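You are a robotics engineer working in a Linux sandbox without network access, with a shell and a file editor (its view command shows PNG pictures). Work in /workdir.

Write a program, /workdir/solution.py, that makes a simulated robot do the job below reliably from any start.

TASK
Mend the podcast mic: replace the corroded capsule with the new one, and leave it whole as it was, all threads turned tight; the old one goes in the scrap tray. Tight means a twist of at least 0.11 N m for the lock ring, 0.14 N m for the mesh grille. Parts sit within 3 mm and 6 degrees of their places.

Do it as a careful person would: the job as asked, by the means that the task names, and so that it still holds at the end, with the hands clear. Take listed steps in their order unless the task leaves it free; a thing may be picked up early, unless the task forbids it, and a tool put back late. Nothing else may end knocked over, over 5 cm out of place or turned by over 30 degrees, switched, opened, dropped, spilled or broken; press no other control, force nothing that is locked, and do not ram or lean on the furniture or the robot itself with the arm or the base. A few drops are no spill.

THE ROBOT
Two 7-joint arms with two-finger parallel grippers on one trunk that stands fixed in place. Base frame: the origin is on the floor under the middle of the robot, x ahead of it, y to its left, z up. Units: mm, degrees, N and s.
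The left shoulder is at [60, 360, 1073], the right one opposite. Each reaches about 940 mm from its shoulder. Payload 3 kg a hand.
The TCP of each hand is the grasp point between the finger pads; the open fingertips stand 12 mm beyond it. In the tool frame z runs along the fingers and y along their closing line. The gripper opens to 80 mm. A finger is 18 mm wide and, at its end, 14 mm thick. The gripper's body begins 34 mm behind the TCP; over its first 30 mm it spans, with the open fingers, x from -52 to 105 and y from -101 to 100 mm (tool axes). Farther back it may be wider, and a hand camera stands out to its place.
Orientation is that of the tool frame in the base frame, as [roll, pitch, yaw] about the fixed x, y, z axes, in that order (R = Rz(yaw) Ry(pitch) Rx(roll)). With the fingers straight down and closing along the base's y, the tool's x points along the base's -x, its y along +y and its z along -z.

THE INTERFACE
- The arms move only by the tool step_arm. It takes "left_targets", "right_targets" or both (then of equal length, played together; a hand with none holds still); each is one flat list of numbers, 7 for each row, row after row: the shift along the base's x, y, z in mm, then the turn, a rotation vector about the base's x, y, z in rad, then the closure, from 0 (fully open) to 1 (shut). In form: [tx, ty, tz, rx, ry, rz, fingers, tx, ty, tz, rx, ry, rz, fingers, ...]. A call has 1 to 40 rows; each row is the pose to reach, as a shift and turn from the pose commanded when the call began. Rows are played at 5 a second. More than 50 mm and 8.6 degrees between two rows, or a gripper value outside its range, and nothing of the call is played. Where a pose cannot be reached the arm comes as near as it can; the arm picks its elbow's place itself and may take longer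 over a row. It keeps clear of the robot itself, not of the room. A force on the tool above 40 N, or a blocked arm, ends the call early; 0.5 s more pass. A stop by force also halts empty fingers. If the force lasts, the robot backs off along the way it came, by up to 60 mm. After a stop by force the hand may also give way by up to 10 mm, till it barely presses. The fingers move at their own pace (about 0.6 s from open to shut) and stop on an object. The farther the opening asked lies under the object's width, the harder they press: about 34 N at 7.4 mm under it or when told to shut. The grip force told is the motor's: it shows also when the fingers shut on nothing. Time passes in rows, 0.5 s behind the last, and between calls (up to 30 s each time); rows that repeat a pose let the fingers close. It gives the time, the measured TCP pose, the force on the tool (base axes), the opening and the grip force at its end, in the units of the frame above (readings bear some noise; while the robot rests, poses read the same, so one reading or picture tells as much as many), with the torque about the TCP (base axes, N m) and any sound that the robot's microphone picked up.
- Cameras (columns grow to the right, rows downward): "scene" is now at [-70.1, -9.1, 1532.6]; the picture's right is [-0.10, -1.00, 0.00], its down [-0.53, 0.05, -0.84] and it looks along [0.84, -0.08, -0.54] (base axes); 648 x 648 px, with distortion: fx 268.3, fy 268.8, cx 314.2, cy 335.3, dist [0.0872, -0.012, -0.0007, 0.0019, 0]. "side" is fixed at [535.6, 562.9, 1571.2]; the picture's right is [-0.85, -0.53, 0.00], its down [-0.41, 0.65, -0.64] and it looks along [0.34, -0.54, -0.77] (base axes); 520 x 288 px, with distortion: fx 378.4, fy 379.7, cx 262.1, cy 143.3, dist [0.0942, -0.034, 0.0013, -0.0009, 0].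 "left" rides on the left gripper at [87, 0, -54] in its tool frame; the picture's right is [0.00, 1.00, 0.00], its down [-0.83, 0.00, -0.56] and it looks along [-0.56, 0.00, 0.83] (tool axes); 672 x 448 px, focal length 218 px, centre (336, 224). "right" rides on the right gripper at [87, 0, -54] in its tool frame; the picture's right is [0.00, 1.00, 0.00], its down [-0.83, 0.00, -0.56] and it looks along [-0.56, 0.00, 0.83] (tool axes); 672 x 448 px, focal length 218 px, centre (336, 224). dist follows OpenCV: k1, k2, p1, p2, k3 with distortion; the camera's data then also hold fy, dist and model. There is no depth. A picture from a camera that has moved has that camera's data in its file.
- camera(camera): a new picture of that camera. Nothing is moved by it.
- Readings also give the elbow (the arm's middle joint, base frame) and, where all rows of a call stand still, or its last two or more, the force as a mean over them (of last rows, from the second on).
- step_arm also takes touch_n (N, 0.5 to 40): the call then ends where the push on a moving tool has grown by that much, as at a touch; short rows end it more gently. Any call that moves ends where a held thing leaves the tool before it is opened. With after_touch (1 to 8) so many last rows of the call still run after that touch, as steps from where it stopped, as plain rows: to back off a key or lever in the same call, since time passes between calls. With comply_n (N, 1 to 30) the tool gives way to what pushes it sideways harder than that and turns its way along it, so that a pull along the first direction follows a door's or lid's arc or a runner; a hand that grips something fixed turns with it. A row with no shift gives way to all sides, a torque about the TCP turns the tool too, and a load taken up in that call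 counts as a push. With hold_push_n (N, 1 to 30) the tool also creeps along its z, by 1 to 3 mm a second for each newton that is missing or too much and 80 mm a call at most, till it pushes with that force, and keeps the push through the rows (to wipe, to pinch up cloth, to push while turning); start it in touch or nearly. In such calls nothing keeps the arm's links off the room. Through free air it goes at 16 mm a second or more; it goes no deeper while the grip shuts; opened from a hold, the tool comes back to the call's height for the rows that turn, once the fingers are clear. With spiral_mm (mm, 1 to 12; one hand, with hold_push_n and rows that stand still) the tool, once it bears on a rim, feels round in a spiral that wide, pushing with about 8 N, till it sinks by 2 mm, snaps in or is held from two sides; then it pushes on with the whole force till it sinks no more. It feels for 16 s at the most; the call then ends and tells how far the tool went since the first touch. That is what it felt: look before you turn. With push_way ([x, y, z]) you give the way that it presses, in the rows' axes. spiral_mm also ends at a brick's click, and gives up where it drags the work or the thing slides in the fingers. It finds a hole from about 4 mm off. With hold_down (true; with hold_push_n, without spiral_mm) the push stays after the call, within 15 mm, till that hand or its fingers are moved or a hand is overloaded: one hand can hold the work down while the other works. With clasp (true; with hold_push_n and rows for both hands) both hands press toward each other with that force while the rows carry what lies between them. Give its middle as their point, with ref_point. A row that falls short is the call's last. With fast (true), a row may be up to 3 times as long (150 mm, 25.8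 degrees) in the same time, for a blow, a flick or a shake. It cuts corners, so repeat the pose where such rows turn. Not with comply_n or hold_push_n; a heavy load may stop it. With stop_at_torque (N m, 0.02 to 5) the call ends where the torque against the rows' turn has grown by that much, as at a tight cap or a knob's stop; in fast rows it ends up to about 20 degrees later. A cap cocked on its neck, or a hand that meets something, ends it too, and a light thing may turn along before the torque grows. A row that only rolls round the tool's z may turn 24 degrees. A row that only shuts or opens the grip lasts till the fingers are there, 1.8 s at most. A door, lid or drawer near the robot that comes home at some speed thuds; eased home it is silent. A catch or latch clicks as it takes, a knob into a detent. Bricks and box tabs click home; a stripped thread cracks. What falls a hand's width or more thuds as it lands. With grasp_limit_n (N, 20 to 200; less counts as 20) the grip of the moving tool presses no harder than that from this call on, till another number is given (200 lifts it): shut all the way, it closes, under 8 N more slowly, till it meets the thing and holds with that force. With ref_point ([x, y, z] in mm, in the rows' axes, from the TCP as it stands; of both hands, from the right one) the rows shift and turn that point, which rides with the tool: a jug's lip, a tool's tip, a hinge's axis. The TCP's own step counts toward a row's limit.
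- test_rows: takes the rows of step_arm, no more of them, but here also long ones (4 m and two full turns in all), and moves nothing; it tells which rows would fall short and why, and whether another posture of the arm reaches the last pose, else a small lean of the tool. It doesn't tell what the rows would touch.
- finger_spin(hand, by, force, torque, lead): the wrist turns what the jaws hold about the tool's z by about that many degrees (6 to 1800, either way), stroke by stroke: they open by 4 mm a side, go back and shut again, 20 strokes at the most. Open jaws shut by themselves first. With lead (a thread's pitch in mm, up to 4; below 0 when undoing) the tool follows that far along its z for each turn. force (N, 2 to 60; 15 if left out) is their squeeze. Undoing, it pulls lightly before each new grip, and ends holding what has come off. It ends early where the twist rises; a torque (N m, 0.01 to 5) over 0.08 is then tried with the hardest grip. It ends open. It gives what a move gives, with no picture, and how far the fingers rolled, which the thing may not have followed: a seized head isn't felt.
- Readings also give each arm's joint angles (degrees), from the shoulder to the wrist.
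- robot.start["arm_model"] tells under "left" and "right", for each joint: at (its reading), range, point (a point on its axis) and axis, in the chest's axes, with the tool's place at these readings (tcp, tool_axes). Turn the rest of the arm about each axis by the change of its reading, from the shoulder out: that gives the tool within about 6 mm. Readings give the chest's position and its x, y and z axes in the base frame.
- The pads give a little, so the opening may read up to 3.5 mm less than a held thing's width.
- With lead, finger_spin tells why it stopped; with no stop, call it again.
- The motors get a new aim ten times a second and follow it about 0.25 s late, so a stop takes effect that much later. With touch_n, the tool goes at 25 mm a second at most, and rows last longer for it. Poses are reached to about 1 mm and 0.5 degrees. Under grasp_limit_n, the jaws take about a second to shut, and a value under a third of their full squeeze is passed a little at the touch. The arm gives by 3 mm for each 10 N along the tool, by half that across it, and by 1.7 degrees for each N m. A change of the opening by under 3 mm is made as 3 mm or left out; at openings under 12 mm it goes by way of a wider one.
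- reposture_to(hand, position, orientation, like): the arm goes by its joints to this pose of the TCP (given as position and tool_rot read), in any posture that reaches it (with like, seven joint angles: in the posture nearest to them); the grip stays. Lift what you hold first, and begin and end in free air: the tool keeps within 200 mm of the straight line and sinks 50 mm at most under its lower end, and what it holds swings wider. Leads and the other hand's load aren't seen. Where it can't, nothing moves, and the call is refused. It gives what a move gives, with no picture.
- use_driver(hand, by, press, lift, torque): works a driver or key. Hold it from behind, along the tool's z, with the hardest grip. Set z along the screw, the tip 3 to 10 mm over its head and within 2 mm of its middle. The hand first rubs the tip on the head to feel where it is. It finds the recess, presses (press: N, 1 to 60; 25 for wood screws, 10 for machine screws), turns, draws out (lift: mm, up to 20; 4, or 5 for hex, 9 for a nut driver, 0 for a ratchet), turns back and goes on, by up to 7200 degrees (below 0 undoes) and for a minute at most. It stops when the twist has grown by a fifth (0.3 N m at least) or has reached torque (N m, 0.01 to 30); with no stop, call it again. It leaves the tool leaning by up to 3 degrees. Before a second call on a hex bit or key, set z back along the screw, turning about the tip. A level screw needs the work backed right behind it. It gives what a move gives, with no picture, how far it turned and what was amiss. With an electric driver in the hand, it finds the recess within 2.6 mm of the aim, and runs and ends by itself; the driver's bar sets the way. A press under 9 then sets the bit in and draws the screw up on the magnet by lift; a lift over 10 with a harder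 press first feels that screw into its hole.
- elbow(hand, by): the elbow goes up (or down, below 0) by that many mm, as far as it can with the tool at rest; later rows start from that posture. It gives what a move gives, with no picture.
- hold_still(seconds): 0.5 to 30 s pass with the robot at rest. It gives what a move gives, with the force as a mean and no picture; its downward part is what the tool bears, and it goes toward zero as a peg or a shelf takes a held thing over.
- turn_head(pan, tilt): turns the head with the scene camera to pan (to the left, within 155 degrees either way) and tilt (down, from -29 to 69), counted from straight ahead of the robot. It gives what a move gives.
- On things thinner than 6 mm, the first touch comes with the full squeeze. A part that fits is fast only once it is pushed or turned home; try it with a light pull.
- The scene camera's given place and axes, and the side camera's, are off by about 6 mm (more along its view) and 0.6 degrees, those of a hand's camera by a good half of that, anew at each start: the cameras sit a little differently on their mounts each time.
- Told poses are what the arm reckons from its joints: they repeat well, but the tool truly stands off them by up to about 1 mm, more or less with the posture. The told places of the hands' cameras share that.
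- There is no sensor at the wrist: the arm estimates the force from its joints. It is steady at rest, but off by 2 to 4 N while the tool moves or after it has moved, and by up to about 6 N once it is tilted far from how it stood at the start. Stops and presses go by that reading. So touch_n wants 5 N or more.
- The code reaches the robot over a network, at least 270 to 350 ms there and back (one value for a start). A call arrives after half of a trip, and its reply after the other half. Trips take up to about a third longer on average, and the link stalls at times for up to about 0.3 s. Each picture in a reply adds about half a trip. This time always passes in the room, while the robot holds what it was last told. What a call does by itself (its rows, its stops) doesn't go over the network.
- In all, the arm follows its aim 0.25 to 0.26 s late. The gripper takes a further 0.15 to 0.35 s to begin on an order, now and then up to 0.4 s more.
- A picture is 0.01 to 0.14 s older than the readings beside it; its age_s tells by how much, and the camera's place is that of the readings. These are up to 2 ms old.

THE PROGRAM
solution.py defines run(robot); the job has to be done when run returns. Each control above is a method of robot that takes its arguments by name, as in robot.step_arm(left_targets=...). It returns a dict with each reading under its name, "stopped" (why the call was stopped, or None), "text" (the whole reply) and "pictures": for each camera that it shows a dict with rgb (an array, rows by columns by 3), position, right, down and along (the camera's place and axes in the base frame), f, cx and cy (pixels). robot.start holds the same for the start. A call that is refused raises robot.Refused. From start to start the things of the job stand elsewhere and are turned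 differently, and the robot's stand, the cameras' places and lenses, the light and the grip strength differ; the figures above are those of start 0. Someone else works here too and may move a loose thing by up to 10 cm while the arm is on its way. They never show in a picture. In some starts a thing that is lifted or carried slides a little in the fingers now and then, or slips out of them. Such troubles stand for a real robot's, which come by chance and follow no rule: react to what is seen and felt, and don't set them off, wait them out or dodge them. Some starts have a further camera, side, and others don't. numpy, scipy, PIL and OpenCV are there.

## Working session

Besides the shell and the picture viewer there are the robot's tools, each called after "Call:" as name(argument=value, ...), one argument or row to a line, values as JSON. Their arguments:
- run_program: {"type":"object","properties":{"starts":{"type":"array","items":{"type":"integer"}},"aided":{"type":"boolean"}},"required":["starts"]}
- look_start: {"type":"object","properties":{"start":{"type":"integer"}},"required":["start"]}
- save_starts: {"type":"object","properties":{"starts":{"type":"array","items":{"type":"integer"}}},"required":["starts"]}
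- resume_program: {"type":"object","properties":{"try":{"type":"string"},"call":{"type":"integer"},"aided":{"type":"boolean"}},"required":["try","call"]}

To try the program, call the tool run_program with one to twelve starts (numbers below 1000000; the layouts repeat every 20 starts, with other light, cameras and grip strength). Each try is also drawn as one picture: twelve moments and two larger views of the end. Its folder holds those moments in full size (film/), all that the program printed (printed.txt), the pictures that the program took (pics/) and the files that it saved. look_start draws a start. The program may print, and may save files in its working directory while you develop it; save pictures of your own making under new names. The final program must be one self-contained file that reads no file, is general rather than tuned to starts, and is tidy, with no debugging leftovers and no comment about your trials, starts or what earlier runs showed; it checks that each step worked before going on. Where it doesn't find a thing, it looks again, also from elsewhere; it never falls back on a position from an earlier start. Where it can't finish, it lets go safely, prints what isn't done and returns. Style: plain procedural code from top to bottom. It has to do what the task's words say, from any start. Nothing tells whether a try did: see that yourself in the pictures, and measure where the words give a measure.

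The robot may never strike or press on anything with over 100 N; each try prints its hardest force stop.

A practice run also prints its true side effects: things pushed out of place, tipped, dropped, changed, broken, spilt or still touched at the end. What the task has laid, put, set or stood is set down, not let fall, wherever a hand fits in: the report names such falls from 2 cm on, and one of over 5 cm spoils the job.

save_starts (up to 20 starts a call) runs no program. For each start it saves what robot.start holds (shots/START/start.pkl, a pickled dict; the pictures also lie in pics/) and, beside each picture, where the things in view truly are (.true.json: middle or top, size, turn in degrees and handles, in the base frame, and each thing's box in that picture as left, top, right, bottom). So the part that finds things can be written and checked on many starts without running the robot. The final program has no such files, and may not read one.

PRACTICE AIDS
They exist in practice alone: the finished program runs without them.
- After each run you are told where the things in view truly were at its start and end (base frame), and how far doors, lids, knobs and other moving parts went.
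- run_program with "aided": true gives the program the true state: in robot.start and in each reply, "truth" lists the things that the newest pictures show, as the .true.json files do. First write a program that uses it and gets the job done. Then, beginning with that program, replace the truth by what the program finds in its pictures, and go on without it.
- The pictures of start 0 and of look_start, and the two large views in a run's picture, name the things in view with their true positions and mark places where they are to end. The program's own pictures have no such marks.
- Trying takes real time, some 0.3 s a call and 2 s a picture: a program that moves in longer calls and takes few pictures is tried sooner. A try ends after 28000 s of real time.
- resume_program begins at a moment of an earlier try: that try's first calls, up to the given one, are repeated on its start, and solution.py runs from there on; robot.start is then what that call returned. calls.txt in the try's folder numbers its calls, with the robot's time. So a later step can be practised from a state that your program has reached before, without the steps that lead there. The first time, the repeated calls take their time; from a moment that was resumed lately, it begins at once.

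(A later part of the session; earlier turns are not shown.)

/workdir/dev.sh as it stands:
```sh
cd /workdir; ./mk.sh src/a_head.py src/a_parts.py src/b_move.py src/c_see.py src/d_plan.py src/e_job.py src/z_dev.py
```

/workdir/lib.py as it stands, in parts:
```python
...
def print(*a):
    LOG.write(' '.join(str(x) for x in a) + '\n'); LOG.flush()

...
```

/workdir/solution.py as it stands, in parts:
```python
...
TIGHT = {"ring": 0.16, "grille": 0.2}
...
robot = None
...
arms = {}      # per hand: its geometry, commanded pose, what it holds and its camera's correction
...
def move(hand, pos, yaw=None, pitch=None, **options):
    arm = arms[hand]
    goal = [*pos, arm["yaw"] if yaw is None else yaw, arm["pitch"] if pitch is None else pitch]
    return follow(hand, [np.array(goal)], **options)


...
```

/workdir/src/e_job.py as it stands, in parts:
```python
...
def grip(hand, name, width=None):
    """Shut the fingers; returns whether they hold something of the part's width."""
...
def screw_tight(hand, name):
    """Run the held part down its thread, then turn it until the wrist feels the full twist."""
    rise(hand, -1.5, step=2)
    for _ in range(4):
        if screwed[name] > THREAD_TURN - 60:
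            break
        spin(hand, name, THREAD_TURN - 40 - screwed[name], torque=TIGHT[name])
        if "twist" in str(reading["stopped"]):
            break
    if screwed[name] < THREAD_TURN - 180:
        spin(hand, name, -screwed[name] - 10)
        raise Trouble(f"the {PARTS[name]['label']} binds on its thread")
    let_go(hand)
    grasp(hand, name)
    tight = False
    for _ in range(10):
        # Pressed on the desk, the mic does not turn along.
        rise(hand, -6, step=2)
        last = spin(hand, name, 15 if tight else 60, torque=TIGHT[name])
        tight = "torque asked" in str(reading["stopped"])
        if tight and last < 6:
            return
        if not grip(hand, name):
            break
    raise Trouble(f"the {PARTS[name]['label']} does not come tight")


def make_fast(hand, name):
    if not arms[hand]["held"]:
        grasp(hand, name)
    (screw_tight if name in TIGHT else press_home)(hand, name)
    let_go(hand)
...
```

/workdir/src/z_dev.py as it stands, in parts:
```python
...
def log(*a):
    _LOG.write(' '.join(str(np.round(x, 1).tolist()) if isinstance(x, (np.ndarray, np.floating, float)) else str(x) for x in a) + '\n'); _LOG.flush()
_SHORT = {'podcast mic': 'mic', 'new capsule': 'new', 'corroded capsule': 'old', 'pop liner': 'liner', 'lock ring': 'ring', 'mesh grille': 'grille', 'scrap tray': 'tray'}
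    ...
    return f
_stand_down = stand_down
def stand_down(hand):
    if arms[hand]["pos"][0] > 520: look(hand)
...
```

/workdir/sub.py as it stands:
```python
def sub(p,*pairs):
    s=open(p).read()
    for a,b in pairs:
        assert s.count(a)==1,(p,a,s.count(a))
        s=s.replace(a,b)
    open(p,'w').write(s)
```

Call:
resume_program(
  try="052_start101",
  call=265,
  aided=true,
)

```text
start 101: the program ran to its end; ended at 895 s after 25 calls; force stops 0; side effects: pod grille is still touched; picture: runs/053_start101/film.png
truly, at the start (base frame, mm): podcast mic middle [818.0, 183.0, 768.0], turned -114.0 degrees; new capsule middle [661.0, 205.0, 757.0], turned 30.0 degrees; pop liner middle [818.0, 183.0, 816.0], turned -114.0 degrees; lock ring middle [818.0, 183.0, 795.0], turned -114.0 degrees; mesh grille middle [818.0, 183.0, 808.0], turned -114.0 degrees; pod scrap top [810.0, -30.0, 744.0], turned -90.0 degrees; scrap tray middle [810.0, -30.0, 754.0], turned -90.0 degrees; cream keycap middle [675.0, 510.0, 746.0], turned -90.0 degrees; pink keycap middle [700.0, 462.0, 746.0], turned -90.0 degrees; pink keycap middle [725.0, 510.0, 746.0], turned -90.0 degrees; cream keycap middle [750.0, 462.0, 746.0], turned -90.0 degrees; black knob middle [670.0, 615.0, 748.0], turned -90.0 degrees; cream keycap middle [775.0, 510.0, 746.0], turned -90.0 degrees; cream keycap middle [800.0, 462.0, 746.0], turned -90.0 degrees; black knob middle [670.0, 670.0, 748.0], turned -90.0 degrees
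truly, at the end (base frame, mm): podcast mic middle [817.0, 184.0, 768.0], turned -122.0 degrees; new capsule middle [817.0, 184.0, 803.0], turned 8.0 degrees; pop liner middle [818.0, 184.0, 816.0], turned -116.0 degrees; lock ring middle [817.0, 184.0, 795.0], turned -126.0 degrees; mesh grille middle [817.0, 184.0, 808.0], turned -121.0 degrees; corroded capsule middle [808.0, -31.0, 761.0], turned -127.0 degrees; pod scrap top [810.0, -30.0, 744.0], turned -90.0 degrees; microphone leaflet middle [1016.0, 131.0, 873.0], turned -86.0 degrees; scrap tray middle [810.0, -30.0, 754.0], turned -90.0 degrees; cream keycap middle [800.0, 462.0, 746.0], turned -90.0 degrees; cream keycap middle [750.0, 462.0, 746.0], turned -90.0 degrees; pink keycap middle [700.0, 462.0, 746.0], turned -90.0 degrees; teal keycap middle [825.0, 510.0, 746.0], turned -90.0 degrees; cream keycap middle [775.0, 510.0, 746.0], turned -90.0 degrees; pink keycap middle [725.0, 510.0, 746.0], turned -90.0 degrees; cream keycap middle [675.0, 510.0, 746.0], turned -90.0 degrees
before [-121.0, -126.0, -119.0]
pressed [-9.2, 1.5, 14.9] [0.0, 0.02, 0.19] 46.5 [-121.0, -126.0, -119.0]
hand yaw 132.8  Mz 0.33 mic, ring, grille [-121.0, -126.0, -119.0]
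hand yaw 132.2  Mz 0.31 mic, ring, grille [-121.0, -126.0, -119.0]
hand yaw 132.2  Mz 0.28 mic, ring, grille [-121.0, -126.0, -119.0]
hand yaw 131.6  Mz 0.22 mic, ring, grille [-121.0, -126.0, -120.0]
hand yaw 131.2  Mz 0.37 mic, ring, grille [-121.0, -126.0, -120.0]
hand yaw 131.0  Mz 0.41 mic, ring, grille [-121.0, -126.0, -120.0]
hand yaw 129.6  Mz 0.52 mic, ring, grille [-122.0, -126.0, -120.0]
hand yaw 128.5  Mz 0.57 mic, ring, grille [-122.0, -126.0, -120.0]
hand yaw 126.6  Mz 0.55 mic, ring, grille [-122.0, -126.0, -121.0]
hand yaw 125.2  Mz 0.67 mic, ring, grille [-122.0, -126.0, -121.0]
```

Call:
resume_program(
  try="052_start101",
  call=205,
  aided=true,
)

```text
start 101: the program ran to its end; ended at 708 s after 25 calls; force stops 0; side effects: pod ring is still touched; picture: runs/054_start101/film.png
truly, at the start (base frame, mm): podcast mic middle [818.0, 183.0, 768.0], turned -114.0 degrees; new capsule middle [661.0, 205.0, 757.0], turned 30.0 degrees; pop liner middle [818.0, 183.0, 816.0], turned -114.0 degrees; lock ring middle [818.0, 183.0, 795.0], turned -114.0 degrees; mesh grille middle [818.0, 183.0, 808.0], turned -114.0 degrees; pod scrap top [810.0, -30.0, 744.0], turned -90.0 degrees; scrap tray middle [810.0, -30.0, 754.0], turned -90.0 degrees; cream keycap middle [675.0, 510.0, 746.0], turned -90.0 degrees; pink keycap middle [700.0, 462.0, 746.0], turned -90.0 degrees; pink keycap middle [725.0, 510.0, 746.0], turned -90.0 degrees; cream keycap middle [750.0, 462.0, 746.0], turned -90.0 degrees; black knob middle [670.0, 615.0, 748.0], turned -90.0 degrees; cream keycap middle [775.0, 510.0, 746.0], turned -90.0 degrees; cream keycap middle [800.0, 462.0, 746.0], turned -90.0 degrees; black knob middle [670.0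, 670.0, 748.0], turned -90.0 degrees
truly, at the end (base frame, mm): podcast mic middle [817.0, 184.0, 768.0], turned -119.0 degrees; new capsule middle [817.0, 184.0, 803.0], turned 11.0 degrees; pop liner middle [695.0, 114.0, 754.0], turned -106.0 degrees; lock ring middle [817.0, 184.0, 795.0], turned -125.0 degrees; mesh grille middle [764.0, 315.0, 770.0], turned -122.0 degrees; corroded capsule middle [808.0, -31.0, 761.0], turned -127.0 degrees; pod scrap top [810.0, -30.0, 744.0], turned -90.0 degrees; microphone leaflet middle [1016.0, 131.0, 873.0], turned -86.0 degrees; scrap tray middle [810.0, -30.0, 754.0], turned -90.0 degrees; cream keycap middle [800.0, 462.0, 746.0], turned -90.0 degrees; cream keycap middle [750.0, 462.0, 746.0], turned -90.0 degrees; pink keycap middle [700.0, 462.0, 746.0], turned -90.0 degrees; teal keycap middle [825.0, 510.0, 746.0], turned -90.0 degrees; cream keycap middle [775.0, 510.0, 746.0], turned -90.0 degrees; pink keycap middle [725.0, 510.0, 746.0], turned -90.0 degrees; cream keycap middle [675.0, 510.0, 746.0], turned -90.0 degrees
before [-119.0, -123.0, -122.0]
pressed [-10.3, 1.3, 15.2] [0.02, -0.12, 0.2] 35.6 [-119.0, -123.0, -122.0]
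hand yaw 130.9  Mz 0.33 mic, ring, grille [-119.0, -124.0, -122.0]
hand yaw 130.9  Mz 0.36 mic, ring, grille [-119.0, -124.0, -122.0]
hand yaw 130.1  Mz 0.28 mic, ring, grille [-119.0, -125.0, -122.0]
hand yaw 130.1  Mz 0.27 mic, ring, grille [-119.0, -125.0, -122.0]
hand yaw 129.4  Mz 0.27 mic, ring, grille [-119.0, -125.0, -122.0]
hand yaw 129.3  Mz 0.31 mic, ring, grille [-119.0, -125.0, -122.0]
hand yaw 127.7  Mz 0.45 mic, ring, grille [-119.0, -125.0, -122.0]
hand yaw 126.4  Mz 0.32 mic, ring, grille [-119.0, -125.0, -122.0]
hand yaw 125.0  Mz 0.50 mic, ring, grille [-119.0, -125.0, -122.0]
hand yaw 122.9  Mz 0.37 mic, ring, grille [-119.0, -125.0, -122.0]
```

```bash
cd /workdir && cp final_052.py solution.py && cmp solution.py runs/052_start101/solution.py && echo restored
```

```text
restored
```

```bash
cd /workdir && cat > probe.py <<'EOF'
import numpy as np
def run(robot):
    def step(dz=0, turn=0, n=3, g=1, **k):
        rows = [[0, 0, dz * min(i + 1, n) / n, 0, 0, np.radians(turn) * min(i + 1, n) / n, g] for i in range(n + 2)]
        return robot.step_arm(left_targets=[float(v) for r in rows for v in r], **k)
    def yaws():
        t = {x['name']: x['yaw'] for x in robot.camera(camera='left')['truth']}
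        return [t.get(n) for n in ('podcast mic', 'lock ring', 'mesh grille')]
    def sweep(label, g):
        step(turn=40, n=8, g=0)
        step(g=g, grasp_limit_n=70); step(g=g)
        y = yaws(); m = []; f = []
        for i in range(20):
            r = step(turn=-2, g=g); m.append(r['left_moment'][2]); f.append(r['left_ft_force'][2])
        print(label, 'Mz mean %.3f sd %.3f' % (np.mean(m[3:]), np.std(m[3:])), 'Fz %.1f' % np.mean(f[3:]), m, y, yaws())
        step(g=0)
    step(g=0); step(g=0)
    sweep('free', 0); sweep('mic ', 1); sweep('free', 0); sweep('mic ', 1)
    step(g=0); step(turn=30, n=8, g=0)
    for torque in (0.06, 0.09, 0.12, 0.14, 0.16, 0.18, 0.2, 0.25, 0.3):
        step(g=1, grasp_limit_n=30); y = yaws()
        r = robot.finger_spin(hand='left', by=30, force=30, torque=torque)
        print(torque, r['fingers rolled'], r['stopped'], y, yaws())
        step(turn=abs(float(r['fingers rolled'])), n=6, g=0)
    step(g=1); step(g=1); a = robot.hold_still(seconds=2)['left_ft_force']
    step(dz=25, n=12); b = robot.hold_still(seconds=2)['left_ft_force']; step(dz=-5, n=4); c = robot.hold_still(seconds=2)['left_ft_force']
    print('weight', a, b, c)
EOF
cp probe.py solution.py
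```

```text
(no output)
```

Call:
resume_program(
  try="052_start101",
  call=265,
  aided=true,
)

```text
start 101: the program ran to its end; ended at 1246 s after 160 calls; force stops 0; side effects: pod grille is still touched; picture: runs/055_start101/film.png
truly, at the start (base frame, mm): podcast mic middle [818.0, 183.0, 768.0], turned -114.0 degrees; new capsule middle [661.0, 205.0, 757.0], turned 30.0 degrees; pop liner middle [818.0, 183.0, 816.0], turned -114.0 degrees; lock ring middle [818.0, 183.0, 795.0], turned -114.0 degrees; mesh grille middle [818.0, 183.0, 808.0], turned -114.0 degrees; pod scrap top [810.0, -30.0, 744.0], turned -90.0 degrees; scrap tray middle [810.0, -30.0, 754.0], turned -90.0 degrees; cream keycap middle [675.0, 510.0, 746.0], turned -90.0 degrees; pink keycap middle [700.0, 462.0, 746.0], turned -90.0 degrees; pink keycap middle [725.0, 510.0, 746.0], turned -90.0 degrees; cream keycap middle [750.0, 462.0, 746.0], turned -90.0 degrees; black knob middle [670.0, 615.0, 748.0], turned -90.0 degrees; cream keycap middle [775.0, 510.0, 746.0], turned -90.0 degrees; cream keycap middle [800.0, 462.0, 746.0], turned -90.0 degrees; black knob middle [670.0, 670.0, 748.0], turned -90.0 degrees
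truly, at the end (base frame, mm): podcast mic middle [817.0, 184.0, 787.0], turned 152.0 degrees; pop liner middle [816.0, 183.0, 836.0], turned 158.0 degrees; lock ring middle [817.0, 184.0, 815.0], turned 147.0 degrees; mesh grille middle [817.0, 184.0, 828.0], turned 155.0 degrees; corroded capsule middle [808.0, -31.0, 761.0], turned -127.0 degrees; pod scrap top [810.0, -30.0, 744.0], turned -90.0 degrees; microphone leaflet middle [1016.0, 131.0, 873.0], turned -86.0 degrees; scrap tray middle [810.0, -30.0, 754.0], turned -90.0 degrees; cream keycap middle [800.0, 462.0, 746.0], turned -90.0 degrees; cream keycap middle [750.0, 462.0, 746.0], turned -90.0 degrees; pink keycap middle [700.0, 462.0, 746.0], turned -90.0 degrees; teal keycap middle [825.0, 510.0, 746.0], turned -90.0 degrees; cream keycap middle [775.0, 510.0, 746.0], turned -90.0 degrees; pink keycap middle [725.0, 510.0, 746.0], turned -90.0 degrees; cream keycap middle [675.0, 510.0, 746.0], turned -90.0 degrees
free Mz mean 0.016 sd 0.055 Fz 1.0 [0.07, -0.04, 0.14, 0.01, -0.03, 0.01, 0.01, -0.08, 0.15, 0.02, 0.02, 0.07, 0.04, 0.09, 0.02, -0.09, 0.0, 0.0, 0.05, -0.01] [-121.0, -126.0, -119.0] [-121.0, -126.0, -119.0]
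mic  Mz mean 0.360 sd 0.065 Fz 1.4 [0.25, 0.04, 0.23, 0.33, 0.35, 0.24, 0.32, 0.31, 0.37, 0.25, 0.42, 0.38, 0.42, 0.46, 0.37, 0.32, 0.38, 0.3, 0.47, 0.43] [-121.0, -126.0, -119.0] [-151.0, -156.0, -150.0]
free Mz mean 0.016 sd 0.087 Fz 1.1 [0.1, 0.0, -0.03, 0.04, 0.12, -0.08, -0.05, -0.2, -0.02, 0.03, 0.05, 0.01, -0.01, 0.02, 0.05, 0.0, 0.23, -0.03, 0.07, 0.05] [-151.0, -156.0, -150.0] [-151.0, -156.0, -150.0]
mic  Mz mean 0.329 sd 0.111 Fz 0.8 [0.4, 0.14, 0.19, 0.5, 0.12, 0.26, 0.3, 0.45, 0.4, 0.16, 0.27, 0.33, 0.48, 0.48, 0.27, 0.44, 0.31, 0.35, 0.27, 0.21] [-151.0, -156.0, -150.0] [178.0, 174.0, 179.0]
0.06 0.0 the twist at the wrist rose to the torque asked for [178.0, 174.0, 179.0] [175.0, 170.0, 178.0]
0.09 0.0 the twist at the wrist rose to the torque asked for [175.0, 170.0, 178.0] [175.0, 170.0, 177.0]
0.12 0.0 the twist at the wrist rose to the torque asked for [175.0, 170.0, 177.0] [173.0, 169.0, 176.0]
0.14 0.0 the twist at the wrist rose to the torque asked for [173.0, 169.0, 176.0] [171.0, 166.0, 175.0]
0.16 0.0 the twist at the wrist rose to the torque asked for [171.0, 166.0, 175.0] [169.0, 165.0, 175.0]
0.18 0.0 the twist at the wrist rose to the torque asked for [169.0, 165.0, 175.0] [168.0, 163.0, 172.0]
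0.2 1.0 the twist at the wrist rose to the torque asked for [168.0, 163.0, 172.0] [166.0, 162.0, 170.0]
0.25 1.0 the twist at the wrist rose to the torque asked for [166.0, 162.0, 170.0] [161.0, 157.0, 164.0]
0.3 1.0 the twist at the wrist rose to the torque asked for [161.0, 157.0, 164.0] [152.0, 147.0, 155.0]
weight [-3.4, -0.4, 1.8] [-2.8, -1.1, -11.3] [-2.5, -1.7, -8.9]
```

```bash
cd /workdir && cp final_052.py solution.py && echo restored
```

```text
restored
```

```bash
cd /workdir && cat > probe.py <<'EOF'
import numpy as np
def run(robot):
    def step(dz=0, turn=0, n=3, g=1, **k):
        rows = [[0, 0, dz * min(i + 1, n) / n, 0, 0, np.radians(turn) * min(i + 1, n) / n, g] for i in range(n + 2)]
        return robot.step_arm(left_targets=[float(v) for r in rows for v in r], **k)
    def yaws():
        t = {x['name']: x for x in robot.camera(camera='left')['truth']}
        return [t[n]['yaw'] for n in ('podcast mic', 'lock ring', 'mesh grille') if n in t], t['podcast mic']['centre'][2]
    print('start', yaws())
    step(g=0); step(turn=-60, n=12, g=0)
    step(grasp_limit_n=70); step()
    step(dz=5, n=10)
    for level in range(11):
        m = []; f = []
        for i in range(10):
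            r = step(turn=1.5); m.append(r['left_moment'][2]); f.append(r['left_ft_force'][2])
        print('z %.1f' % r['left_position'][2], 'hand %.1f' % r['left_tool_rot'][2], 'Mz %.3f' % np.mean(m), 'Fz %.1f' % np.mean(f), m, yaws())
        step(dz=-0.5)
EOF
cp probe.py solution.py
```

```text
(no output)
```

Call:
resume_program(
  try="052_start101",
  call=265,
  aided=true,
)

```text
start 101: the program ran to its end; ended at 1108 s after 138 calls; force stops 0; side effects: pod grille is still touched; picture: runs/056_start101/film.png
truly, at the start (base frame, mm): podcast mic middle [818.0, 183.0, 768.0], turned -114.0 degrees; new capsule middle [661.0, 205.0, 757.0], turned 30.0 degrees; pop liner middle [818.0, 183.0, 816.0], turned -114.0 degrees; lock ring middle [818.0, 183.0, 795.0], turned -114.0 degrees; mesh grille middle [818.0, 183.0, 808.0], turned -114.0 degrees; pod scrap top [810.0, -30.0, 744.0], turned -90.0 degrees; scrap tray middle [810.0, -30.0, 754.0], turned -90.0 degrees; cream keycap middle [675.0, 510.0, 746.0], turned -90.0 degrees; pink keycap middle [700.0, 462.0, 746.0], turned -90.0 degrees; pink keycap middle [725.0, 510.0, 746.0], turned -90.0 degrees; cream keycap middle [750.0, 462.0, 746.0], turned -90.0 degrees; black knob middle [670.0, 615.0, 748.0], turned -90.0 degrees; cream keycap middle [775.0, 510.0, 746.0], turned -90.0 degrees; cream keycap middle [800.0, 462.0, 746.0], turned -90.0 degrees; black knob middle [670.0, 670.0, 748.0], turned -90.0 degrees
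truly, at the end (base frame, mm): podcast mic middle [817.0, 183.0, 768.0], turned -5.0 degrees; pop liner middle [816.0, 184.0, 816.0], turned 1.0 degrees; lock ring middle [817.0, 183.0, 795.0], turned -10.0 degrees; mesh grille middle [817.0, 183.0, 808.0], turned 45.0 degrees; corroded capsule middle [808.0, -31.0, 761.0], turned -127.0 degrees; pod scrap top [810.0, -30.0, 744.0], turned -90.0 degrees; microphone leaflet middle [1016.0, 131.0, 873.0], turned -86.0 degrees; scrap tray middle [810.0, -30.0, 754.0], turned -90.0 degrees; cream keycap middle [800.0, 462.0, 746.0], turned -90.0 degrees; cream keycap middle [750.0, 462.0, 746.0], turned -90.0 degrees; pink keycap middle [700.0, 462.0, 746.0], turned -90.0 degrees; teal keycap middle [825.0, 510.0, 746.0], turned -90.0 degrees; cream keycap middle [775.0, 510.0, 746.0], turned -90.0 degrees; pink keycap middle [725.0, 510.0, 746.0], turned -90.0 degrees; cream keycap middle [675.0, 510.0, 746.0], turned -90.0 degrees
start ([-121.0, -126.0, -119.0], 768.0)
z 835.6 hand 87.7 Mz 0.023 Fz -9.8 [0.08, 0.02, 0.11, -0.03, 0.01, -0.05, -0.09, 0.21, 0.06, -0.09] ([-106.0, -111.0, -104.0], 769.0)
z 834.7 hand 102.5 Mz 0.043 Fz -9.9 [0.0, 0.03, 0.16, -0.03, 0.03, 0.32, -0.08, -0.05, 0.03, 0.02] ([-92.0, -96.0, -89.0], 768.0)
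z 834.7 hand 117.4 Mz -0.050 Fz -10.1 [-0.07, 0.07, -0.03, -0.09, -0.03, -0.06, -0.19, -0.11, 0.03, -0.02] ([-77.0, -81.0, -74.0], 768.0)
z 834.5 hand 132.4 Mz 0.028 Fz -9.3 [-0.09, -0.01, -0.05, 0.17, 0.05, 0.06, 0.14, -0.09, 0.06, 0.04] ([-62.0, -66.0, -59.0], 768.0)
z 834.5 hand 147.7 Mz -0.066 Fz -7.7 [0.03, 0.13, -0.27, -0.15, 0.02, -0.19, -0.06, -0.1, 0.03, -0.1] ([-47.0, -51.0, -44.0], 768.0)
z 834.4 hand 162.4 Mz -0.036 Fz -7.4 [-0.01, -0.02, 0.04, -0.05, 0.02, -0.13, -0.07, -0.04, -0.2, 0.1] ([-32.0, -36.0, -29.0], 768.0)
z 834.4 hand 177.1 Mz -0.101 Fz -5.1 [-0.12, -0.03, -0.1, -0.08, -0.2, -0.22, -0.22, 0.08, -0.02, -0.1] ([-19.0, -23.0, -15.0], 768.0)
z 834.4 hand -167.7 Mz -0.184 Fz -4.8 [-0.36, -0.24, -0.27, -0.29, -0.02, -0.15, -0.23, -0.04, -0.06, -0.18] ([-6.0, -10.0, 0.0], 768.0)
z 834.5 hand -152.5 Mz -0.218 Fz -1.7 [-0.36, -0.3, -0.06, -0.24, -0.31, -0.29, -0.17, -0.15, -0.19, -0.11] ([-6.0, -10.0, 15.0], 768.0)
z 834.5 hand -137.6 Mz -0.097 Fz -1.6 [-0.06, -0.06, -0.07, -0.13, -0.08, -0.21, -0.25, -0.08, -0.06, 0.03] ([-6.0, -10.0, 30.0], 768.0)
z 834.5 hand -122.6 Mz 0.004 Fz 0.9 [0.2, 0.11, -0.01, -0.09, 0.05, 0.04, 0.08, 0.04, -0.21, -0.17] ([-5.0, -10.0, 45.0], 768.0)
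```

Call:
resume_program(
  try="052_start101",
  call=205,
  aided=true,
)

```text
start 101: the program ran to its end; ended at 922 s after 138 calls; force stops 0; side effects: pod ring is still touched; picture: runs/057_start101/film.png
truly, at the start (base frame, mm): podcast mic middle [818.0, 183.0, 768.0], turned -114.0 degrees; new capsule middle [661.0, 205.0, 757.0], turned 30.0 degrees; pop liner middle [818.0, 183.0, 816.0], turned -114.0 degrees; lock ring middle [818.0, 183.0, 795.0], turned -114.0 degrees; mesh grille middle [818.0, 183.0, 808.0], turned -114.0 degrees; pod scrap top [810.0, -30.0, 744.0], turned -90.0 degrees; scrap tray middle [810.0, -30.0, 754.0], turned -90.0 degrees; cream keycap middle [675.0, 510.0, 746.0], turned -90.0 degrees; pink keycap middle [700.0, 462.0, 746.0], turned -90.0 degrees; pink keycap middle [725.0, 510.0, 746.0], turned -90.0 degrees; cream keycap middle [750.0, 462.0, 746.0], turned -90.0 degrees; black knob middle [670.0, 615.0, 748.0], turned -90.0 degrees; cream keycap middle [775.0, 510.0, 746.0], turned -90.0 degrees; cream keycap middle [800.0, 462.0, 746.0], turned -90.0 degrees; black knob middle [670.0, 670.0, 748.0], turned -90.0 degrees
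truly, at the end (base frame, mm): podcast mic middle [817.0, 184.0, 768.0], turned -27.0 degrees; new capsule middle [817.0, 184.0, 803.0], turned 103.0 degrees; pop liner middle [695.0, 114.0, 754.0], turned -106.0 degrees; lock ring middle [817.0, 184.0, 796.0], turned 41.0 degrees; mesh grille middle [764.0, 315.0, 770.0], turned -122.0 degrees; corroded capsule middle [808.0, -31.0, 761.0], turned -127.0 degrees; pod scrap top [810.0, -30.0, 744.0], turned -90.0 degrees; microphone leaflet middle [1016.0, 131.0, 873.0], turned -86.0 degrees; scrap tray middle [810.0, -30.0, 754.0], turned -90.0 degrees; cream keycap middle [800.0, 462.0, 746.0], turned -90.0 degrees; cream keycap middle [750.0, 462.0, 746.0], turned -90.0 degrees; pink keycap middle [700.0, 462.0, 746.0], turned -90.0 degrees; teal keycap middle [825.0, 510.0, 746.0], turned -90.0 degrees; cream keycap middle [775.0, 510.0, 746.0], turned -90.0 degrees; pink keycap middle [725.0, 510.0, 746.0], turned -90.0 degrees; cream keycap middle [675.0, 510.0, 746.0], turned -90.0 degrees
start ([-119.0, -123.0, -122.0], 768.0)
z 800.6 hand 86.1 Mz 0.025 Fz -9.8 [0.08, 0.01, -0.01, 0.08, -0.04, 0.03, 0.17, 0.13, -0.1, -0.1] ([-104.0, -108.0, -122.0], 769.0)
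z 799.9 hand 100.9 Mz 0.045 Fz -10.2 [-0.06, 0.14, -0.08, 0.0, -0.03, -0.03, 0.05, 0.12, 0.21, 0.13] ([-89.0, -94.0, -122.0], 768.0)
z 800.3 hand 115.8 Mz 0.041 Fz -9.9 [-0.01, 0.02, 0.11, -0.01, 0.06, 0.17, -0.1, 0.04, 0.0, 0.13] ([-74.0, -79.0, -122.0], 769.0)
z 799.6 hand 131.1 Mz 0.048 Fz -9.6 [0.19, 0.11, -0.01, -0.11, 0.01, 0.15, 0.0, -0.08, 0.13, 0.09] ([-59.0, -63.0, -122.0], 768.0)
z 799.6 hand 145.8 Mz -0.016 Fz -7.3 [0.08, -0.23, -0.09, 0.04, 0.11, -0.08, -0.01, 0.07, -0.03, -0.02] ([-44.0, -49.0, -122.0], 768.0)
z 799.6 hand 160.8 Mz -0.028 Fz -7.7 [-0.06, 0.07, -0.04, 0.08, 0.03, -0.06, -0.23, 0.08, -0.13, -0.02] ([-29.0, -34.0, -122.0], 768.0)
z 799.6 hand 175.8 Mz -0.070 Fz -4.5 [-0.09, -0.02, 0.01, -0.14, -0.12, 0.06, -0.16, 0.05, -0.12, -0.17] ([-27.0, -19.0, -122.0], 768.0)
z 799.6 hand -168.8 Mz -0.025 Fz -4.6 [0.07, -0.05, -0.08, -0.05, 0.0, -0.06, -0.14, -0.02, 0.02, 0.06] ([-27.0, -3.0, -122.0], 768.0)
z 799.7 hand -153.8 Mz 0.002 Fz -1.7 [0.19, 0.03, -0.03, 0.02, -0.01, 0.05, -0.05, -0.18, -0.12, 0.12] ([-27.0, 12.0, -122.0], 768.0)
z 799.7 hand -139.0 Mz -0.039 Fz -2.0 [0.13, 0.04, 0.02, -0.05, -0.06, -0.12, -0.21, -0.13, -0.06, 0.05] ([-27.0, 26.0, -122.0], 768.0)
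z 799.7 hand -124.0 Mz 0.051 Fz 1.1 [-0.03, -0.07, 0.12, 0.19, 0.19, 0.12, 0.02, -0.08, 0.04, 0.01] ([-27.0, 41.0, -122.0], 768.0)
```

```bash
cd /workdir && cp final_052.py solution.py && echo restored
```

```text
restored
```

```bash
cd /workdir && sed -n 96,110p runs/052_start101/calls.txt | tr '\n' ';'; cat > probe_lib.py <<'EOF'
import numpy as np
def run(robot):
    def step(dz=0, turn=0, n=2, g=1, **k):
        rows = [[0, 0, dz * min(i + 1, n) / n, 0, 0, np.radians(turn) * min(i + 1, n) / n, g] for i in range(n + 1)]
        r = robot.step_arm(left_targets=[float(v) for r in rows for v in r], **k)
        if 'heard' in r['text']: print('HEARD', r['text'][r['text'].index('heard'):][:60])
        return r
    def yaws():
        t = {x['name']: x for x in robot.camera(camera='left')['truth']}
        return '(mic %d rel %d)' % (t['podcast mic']['yaw'], (t[PART]['yaw'] - t['podcast mic']['yaw'] + 180) % 360 - 180)
    def gauge(label):
        step(g=OPEN); step(g=OPEN)
        y = yaws()
        step(grasp_limit_n=30); step()
        m = [step(turn=1.0)['left_moment'][2] for i in range(20)]
        y2 = yaws()
        m += [step(turn=2.5)['left_moment'][2] for i in range(10)]
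        step(g=OPEN); step(g=OPEN)
        b = np.mean([step(turn=0.5, g=OPEN)['left_moment'][2] for i in range(14)])
        print(label, y, y2, yaws(), 'base %.2f' % b, 'net by degrees 3-8, 9-14, 15-20, -32, -45:', [round(float(b - np.mean(m[i:j])), 2) for i, j in ((2, 8), (8, 14), (14, 20), (20, 25), (25, 30))])
        step(turn=-7, n=3, g=OPEN)
    def spin(by, torque, press=6):
        step(grasp_limit_n=30); step()
        if press: step(dz=-press, n=3)
        r = robot.finger_spin(hand='left', by=by, force=30, torque=torque, lead=1.0)
        print('   spin', by, torque, press, r['fingers rolled'], str(r['stopped'])[-20:], 'z', r['left_position'][2], 'j7', r['left_joint angles'][6], 'HEARD' if 'heard' in r['text'] else '', yaws())
        step(g=OPEN); step(dz=Z - r['left_position'][2], g=OPEN)
    Z = robot.start['left_position'][2]
EOF
cat probe_lib.py > solution.py; cat >> solution.py <<'EOF'
    gauge('as left by the program')
    spin(60, 0.16); gauge('one spin 0.16')
    spin(60, 0.16); spin(15, 0.16); gauge('two spins 0.16')
    spin(60, 0.25); gauge('one spin 0.25')
    spin(60, 0.25); spin(15, 0.25); gauge('two spins 0.25')
    spin(60, 0.16); step(grasp_limit_n=200); step(); step(turn=-10, n=10); gauge('rows 10 degrees')
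    spin(60, 0.16); step(grasp_limit_n=200); step(); step(turn=-15, n=10); gauge('rows 15 degrees')
    spin(60, 0.16); spin(15, 0.16); gauge('two spins 0.16')
PART, OPEN = 'lock ring', 0.35
EOF
```

```text
96 300.4 s step_arm;97 303.3 s step_arm;98 304.8 s step_arm;99 305.2 s camera;100 306.5 s step_arm;101 308.4 s step_arm;102 308.8 s camera;103 310.1 s step_arm;104 311.3 s step_arm;105 313.5 s step_arm;106 315.3 s step_arm;107 317.3 s step_arm;108 319.2 s step_arm;109 380.5 s finger_spin;110 411.9 s finger_spin;
```

Call:
resume_program(
  try="052_start101",
  call=205,
  aided=true,
)

```text
start 101: the program ran to its end; ended at 1535 s after 508 calls; force stops 0; side effects: pod ring is still touched; picture: runs/058_start101/film.png
truly, at the start (base frame, mm): podcast mic middle [818.0, 183.0, 768.0], turned -114.0 degrees; new capsule middle [661.0, 205.0, 757.0], turned 30.0 degrees; pop liner middle [818.0, 183.0, 816.0], turned -114.0 degrees; lock ring middle [818.0, 183.0, 795.0], turned -114.0 degrees; mesh grille middle [818.0, 183.0, 808.0], turned -114.0 degrees; pod scrap top [810.0, -30.0, 744.0], turned -90.0 degrees; scrap tray middle [810.0, -30.0, 754.0], turned -90.0 degrees; cream keycap middle [675.0, 510.0, 746.0], turned -90.0 degrees; pink keycap middle [700.0, 462.0, 746.0], turned -90.0 degrees; pink keycap middle [725.0, 510.0, 746.0], turned -90.0 degrees; cream keycap middle [750.0, 462.0, 746.0], turned -90.0 degrees; black knob middle [670.0, 615.0, 748.0], turned -90.0 degrees; cream keycap middle [775.0, 510.0, 746.0], turned -90.0 degrees; cream keycap middle [800.0, 462.0, 746.0], turned -90.0 degrees; black knob middle [670.0, 670.0, 748.0], turned -90.0 degrees
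truly, at the end (base frame, mm): podcast mic middle [805.0, 177.0, 768.0], turned -136.0 degrees; new capsule middle [805.0, 177.0, 803.0], turned -6.0 degrees; pop liner middle [695.0, 114.0, 754.0], turned -106.0 degrees; lock ring middle [805.0, 177.0, 795.0], turned -102.0 degrees; mesh grille middle [764.0, 315.0, 770.0], turned -122.0 degrees; corroded capsule middle [808.0, -31.0, 761.0], turned -127.0 degrees; pod scrap top [810.0, -30.0, 744.0], turned -90.0 degrees; scrap tray middle [810.0, -30.0, 754.0], turned -90.0 degrees; microphone leaflet middle [1016.0, 131.0, 873.0], turned -86.0 degrees; cream keycap middle [800.0, 462.0, 746.0], turned -90.0 degrees; cream keycap middle [750.0, 462.0, 746.0], turned -90.0 degrees; pink keycap middle [700.0, 462.0, 746.0], turned -90.0 degrees; cream keycap middle [775.0, 510.0, 746.0], turned -90.0 degrees; teal keycap middle [825.0, 510.0, 746.0], turned -90.0 degrees; pink keycap middle [725.0, 510.0, 746.0], turned -90.0 degrees; cream keycap middle [675.0, 510.0, 746.0], turned -90.0 degrees
as left by the program (mic -119 rel -4) (mic -119 rel 15) (mic -119 rel 40) base 0.03 net by degrees 3-8, 9-14, 15-20, -32, -45: [0.11, 0.1, 0.01, -0.07, -0.1]
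   spin 60 0.16 6 32.0 the torque asked for z 799.4 j7 1.0  (mic -119 rel 1)
one spin 0.16 (mic -119 rel 1) (mic -119 rel 21) (mic -118 rel 45) base 0.01 net by degrees 3-8, 9-14, 15-20, -32, -45: [0.19, 0.09, 0.02, 0.04, -0.06]
   spin 60 0.16 6 31.0 the torque asked for z 799.0 j7 30.5  (mic -118 rel 1)
   spin 15 0.16 6 1.0 the torque asked for z 800.0 j7 27.6  (mic -118 rel -1)
two spins 0.16 (mic -118 rel -1) (mic -118 rel 18) (mic -118 rel 44) base -0.13 net by degrees 3-8, 9-14, 15-20, -32, -45: [0.03, 0.03, 0.08, -0.08, -0.06]
   spin 60 0.25 6 52.0 the torque asked for z 799.4 j7 49.3  (mic -121 rel -5)
one spin 0.25 (mic -121 rel -5) (mic -121 rel 15) (mic -121 rel 40) base 0.01 net by degrees 3-8, 9-14, 15-20, -32, -45: [0.2, 0.13, 0.13, 0.1, 0.04]
   spin 60 0.25 6 32.0 the torque asked for z 799.1 j7 75.2  (mic -124 rel -4)
   spin 15 0.25 6 1.0 the torque asked for z 799.9 j7 70.0  (mic -129 rel -5)
two spins 0.25 (mic -129 rel -5) (mic -129 rel 15) (mic -129 rel 40) base 0.00 net by degrees 3-8, 9-14, 15-20, -32, -45: [0.16, 0.16, 0.03, 0.02, 0.01]
   spin 60 0.16 6 32.0 the torque asked for z 799.6 j7 95.3  (mic -129 rel 1)
rows 10 degrees (mic -129 rel -6) (mic -129 rel 14) (mic -129 rel 39) base -0.00 net by degrees 3-8, 9-14, 15-20, -32, -45: [0.04, 0.05, 0.05, -0.01, -0.07]
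   spin 60 0.16 6 32.0 the torque asked for z 801.4 j7 83.7  (mic -129 rel -2)
rows 15 degrees (mic -139 rel -6) (mic -138 rel 11) (mic -138 rel 36) base 0.06 net by degrees 3-8, 9-14, 15-20, -32, -45: [0.14, 0.25, 0.13, 0.06, 0.02]
   spin 60 0.16 6 22.0 the torque asked for z 800.5 j7 78.0  (mic -139 rel 1)
   spin 15 0.16 6 1.0 the torque asked for z 799.6 j7 76.7  (mic -139 rel -2)
two spins 0.16 (mic -139 rel -2) (mic -136 rel 16) (mic -136 rel 41) base 0.02 net by degrees 3-8, 9-14, 15-20, -32, -45: [0.14, 0.04, 0.04, 0.01, -0.05]
```

```bash
cd /workdir && cat probe_lib.py > solution.py; cat >> solution.py <<'EOF'
    gauge('as found')
PART, OPEN = 'lock ring', 0.35
EOF
```

```text
(no output)
```

Call:
resume_program(
  try="052_start101",
  call=105,
  aided=true,
)

```text
start 101: the program ran to its end; ended at 392 s after 54 calls; force stops 0; side effects: none; picture: runs/059_start101/film.png
truly, at the start (base frame, mm): podcast mic middle [818.0, 183.0, 768.0], turned -114.0 degrees; new capsule middle [661.0, 205.0, 757.0], turned 30.0 degrees; pop liner middle [818.0, 183.0, 816.0], turned -114.0 degrees; lock ring middle [818.0, 183.0, 795.0], turned -114.0 degrees; mesh grille middle [818.0, 183.0, 808.0], turned -114.0 degrees; pod scrap top [810.0, -30.0, 744.0], turned -90.0 degrees; scrap tray middle [810.0, -30.0, 754.0], turned -90.0 degrees; cream keycap middle [675.0, 510.0, 746.0], turned -90.0 degrees; pink keycap middle [700.0, 462.0, 746.0], turned -90.0 degrees; pink keycap middle [725.0, 510.0, 746.0], turned -90.0 degrees; cream keycap middle [750.0, 462.0, 746.0], turned -90.0 degrees; black knob middle [670.0, 615.0, 748.0], turned -90.0 degrees; cream keycap middle [775.0, 510.0, 746.0], turned -90.0 degrees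; cream keycap middle [800.0, 462.0, 746.0], turned -90.0 degrees; black knob middle [670.0, 670.0, 748.0], turned -90.0 degrees
truly, at the end (base frame, mm): podcast mic middle [818.0, 183.0, 768.0], turned -113.0 degrees; new capsule middle [661.0, 205.0, 757.0], turned 30.0 degrees; pop liner middle [695.0, 114.0, 754.0], turned -106.0 degrees; lock ring middle [818.0, 183.0, 795.0], turned -73.0 degrees; mesh grille middle [764.0, 315.0, 770.0], turned -122.0 degrees; corroded capsule middle [818.0, 183.0, 803.0], turned -113.0 degrees; pod scrap top [810.0, -30.0, 744.0], turned -90.0 degrees; microphone leaflet middle [1016.0, 131.0, 873.0], turned -86.0 degrees; scrap tray middle [810.0, -30.0, 754.0], turned -90.0 degrees; cream keycap middle [800.0, 462.0, 746.0], turned -90.0 degrees; cream keycap middle [750.0, 462.0, 746.0], turned -90.0 degrees; pink keycap middle [700.0, 462.0, 746.0], turned -90.0 degrees; teal keycap middle [825.0, 510.0, 746.0], turned -90.0 degrees; cream keycap middle [775.0, 510.0, 746.0], turned -90.0 degrees; pink keycap middle [725.0, 510.0, 746.0], turned -90.0 degrees; cream keycap middle [675.0, 510.0, 746.0], turned -90.0 degrees
as found (mic -114 rel 0) (mic -113 rel 15) (mic -113 rel 40) base 0.07 net by degrees 3-8, 9-14, 15-20, -32, -45: [0.13, 0.09, 0.12, 0.01, -0.04]
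```

```bash
cd /workdir && cp final_052.py solution.py && echo restored
```

```text
restored
```

```bash
cd /workdir && cat > ed53.py <<'EOF'
from sub import sub
sub('src/e_job.py',
('''        if tight and last < 6:
            return
        if not grip(hand, name):
            break
''','''        if not grip(hand, name):
            break
        if tight and last < 6:
            # A last nip for good measure. No longer pressed, the mic gives way before the thread can strip.
            log('NIP', name, _rel(hand, name))
            move(hand, arms[hand]["pos"], arms[hand]["yaw"] - 7)
            log('NIP', name, _rel(hand, name))
            return
'''))
sub('src/z_dev.py',
('''_stand_down = stand_down
''','''def _rel(hand, name):
    t = {_SHORT.get(t['name']): t for t in robot.camera(camera=hand).get('truth', [])}
    return t and 'mic %d rel %d' % (t['mic']['yaw'], (t[name]['yaw'] - t['mic']['yaw'] + 180) % 360 - 180)
_let_go = let_go
def let_go(hand):
    import inspect
    name = arms[hand]['held']
    _let_go(hand)
    if name in TIGHT and inspect.stack(0)[1].function == 'make_fast': log('NIP', name, _rel(hand, name), 'after')
_stand_down = stand_down
'''))
EOF
python3 ed53.py; ./dev.sh; grep -n "def screw_tight" -A36 solution.py
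```

```text
1241:def screw_tight(hand, name):
1242-    """Run the held part down its thread, then turn it until the wrist feels the full twist."""
1243-    rise(hand, -1.5, step=2)
1244-    for _ in range(4):
1245-        if screwed[name] > THREAD_TURN - 60:
1246-            break
1247-        spin(hand, name, THREAD_TURN - 40 - screwed[name], torque=TIGHT[name])
1248-        if "twist" in str(reading["stopped"]):
1249-            break
1250-    if screwed[name] < THREAD_TURN - 180:
1251-        spin(hand, name, -screwed[name] - 10)
1252-        raise Trouble(f"the {PARTS[name]['label']} binds on its thread")
1253-    let_go(hand)
1254-    grasp(hand, name)
1255-    tight = False
1256-    for _ in range(10):
1257-        # Pressed on the desk, the mic does not turn along.
1258-        rise(hand, -6, step=2)
1259-        last = spin(hand, name, 15 if tight else 60, torque=TIGHT[name])
1260-        tight = "torque asked" in str(reading["stopped"])
1261-        if not grip(hand, name):
1262-            break
1263-        if tight and last < 6:
1264-            # A last nip for good measure. No longer pressed, the mic gives way before the thread can strip.
1265-            log('NIP', name, _rel(hand, name))
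1266-            move(hand, arms[hand]["pos"], arms[hand]["yaw"] - 7)
1267-            log('NIP', name, _rel(hand, name))
1268-            return
1269-    raise Trouble(f"the {PARTS[name]['label']} does not come tight")
1270-
1271-
1272-def make_fast(hand, name):
1273-    if not arms[hand]["held"]:
1274-        grasp(hand, name)
1275-    (screw_tight if name in TIGHT else press_home)(hand, name)
1276-    let_go(hand)
1277-    view = look(hand)
```

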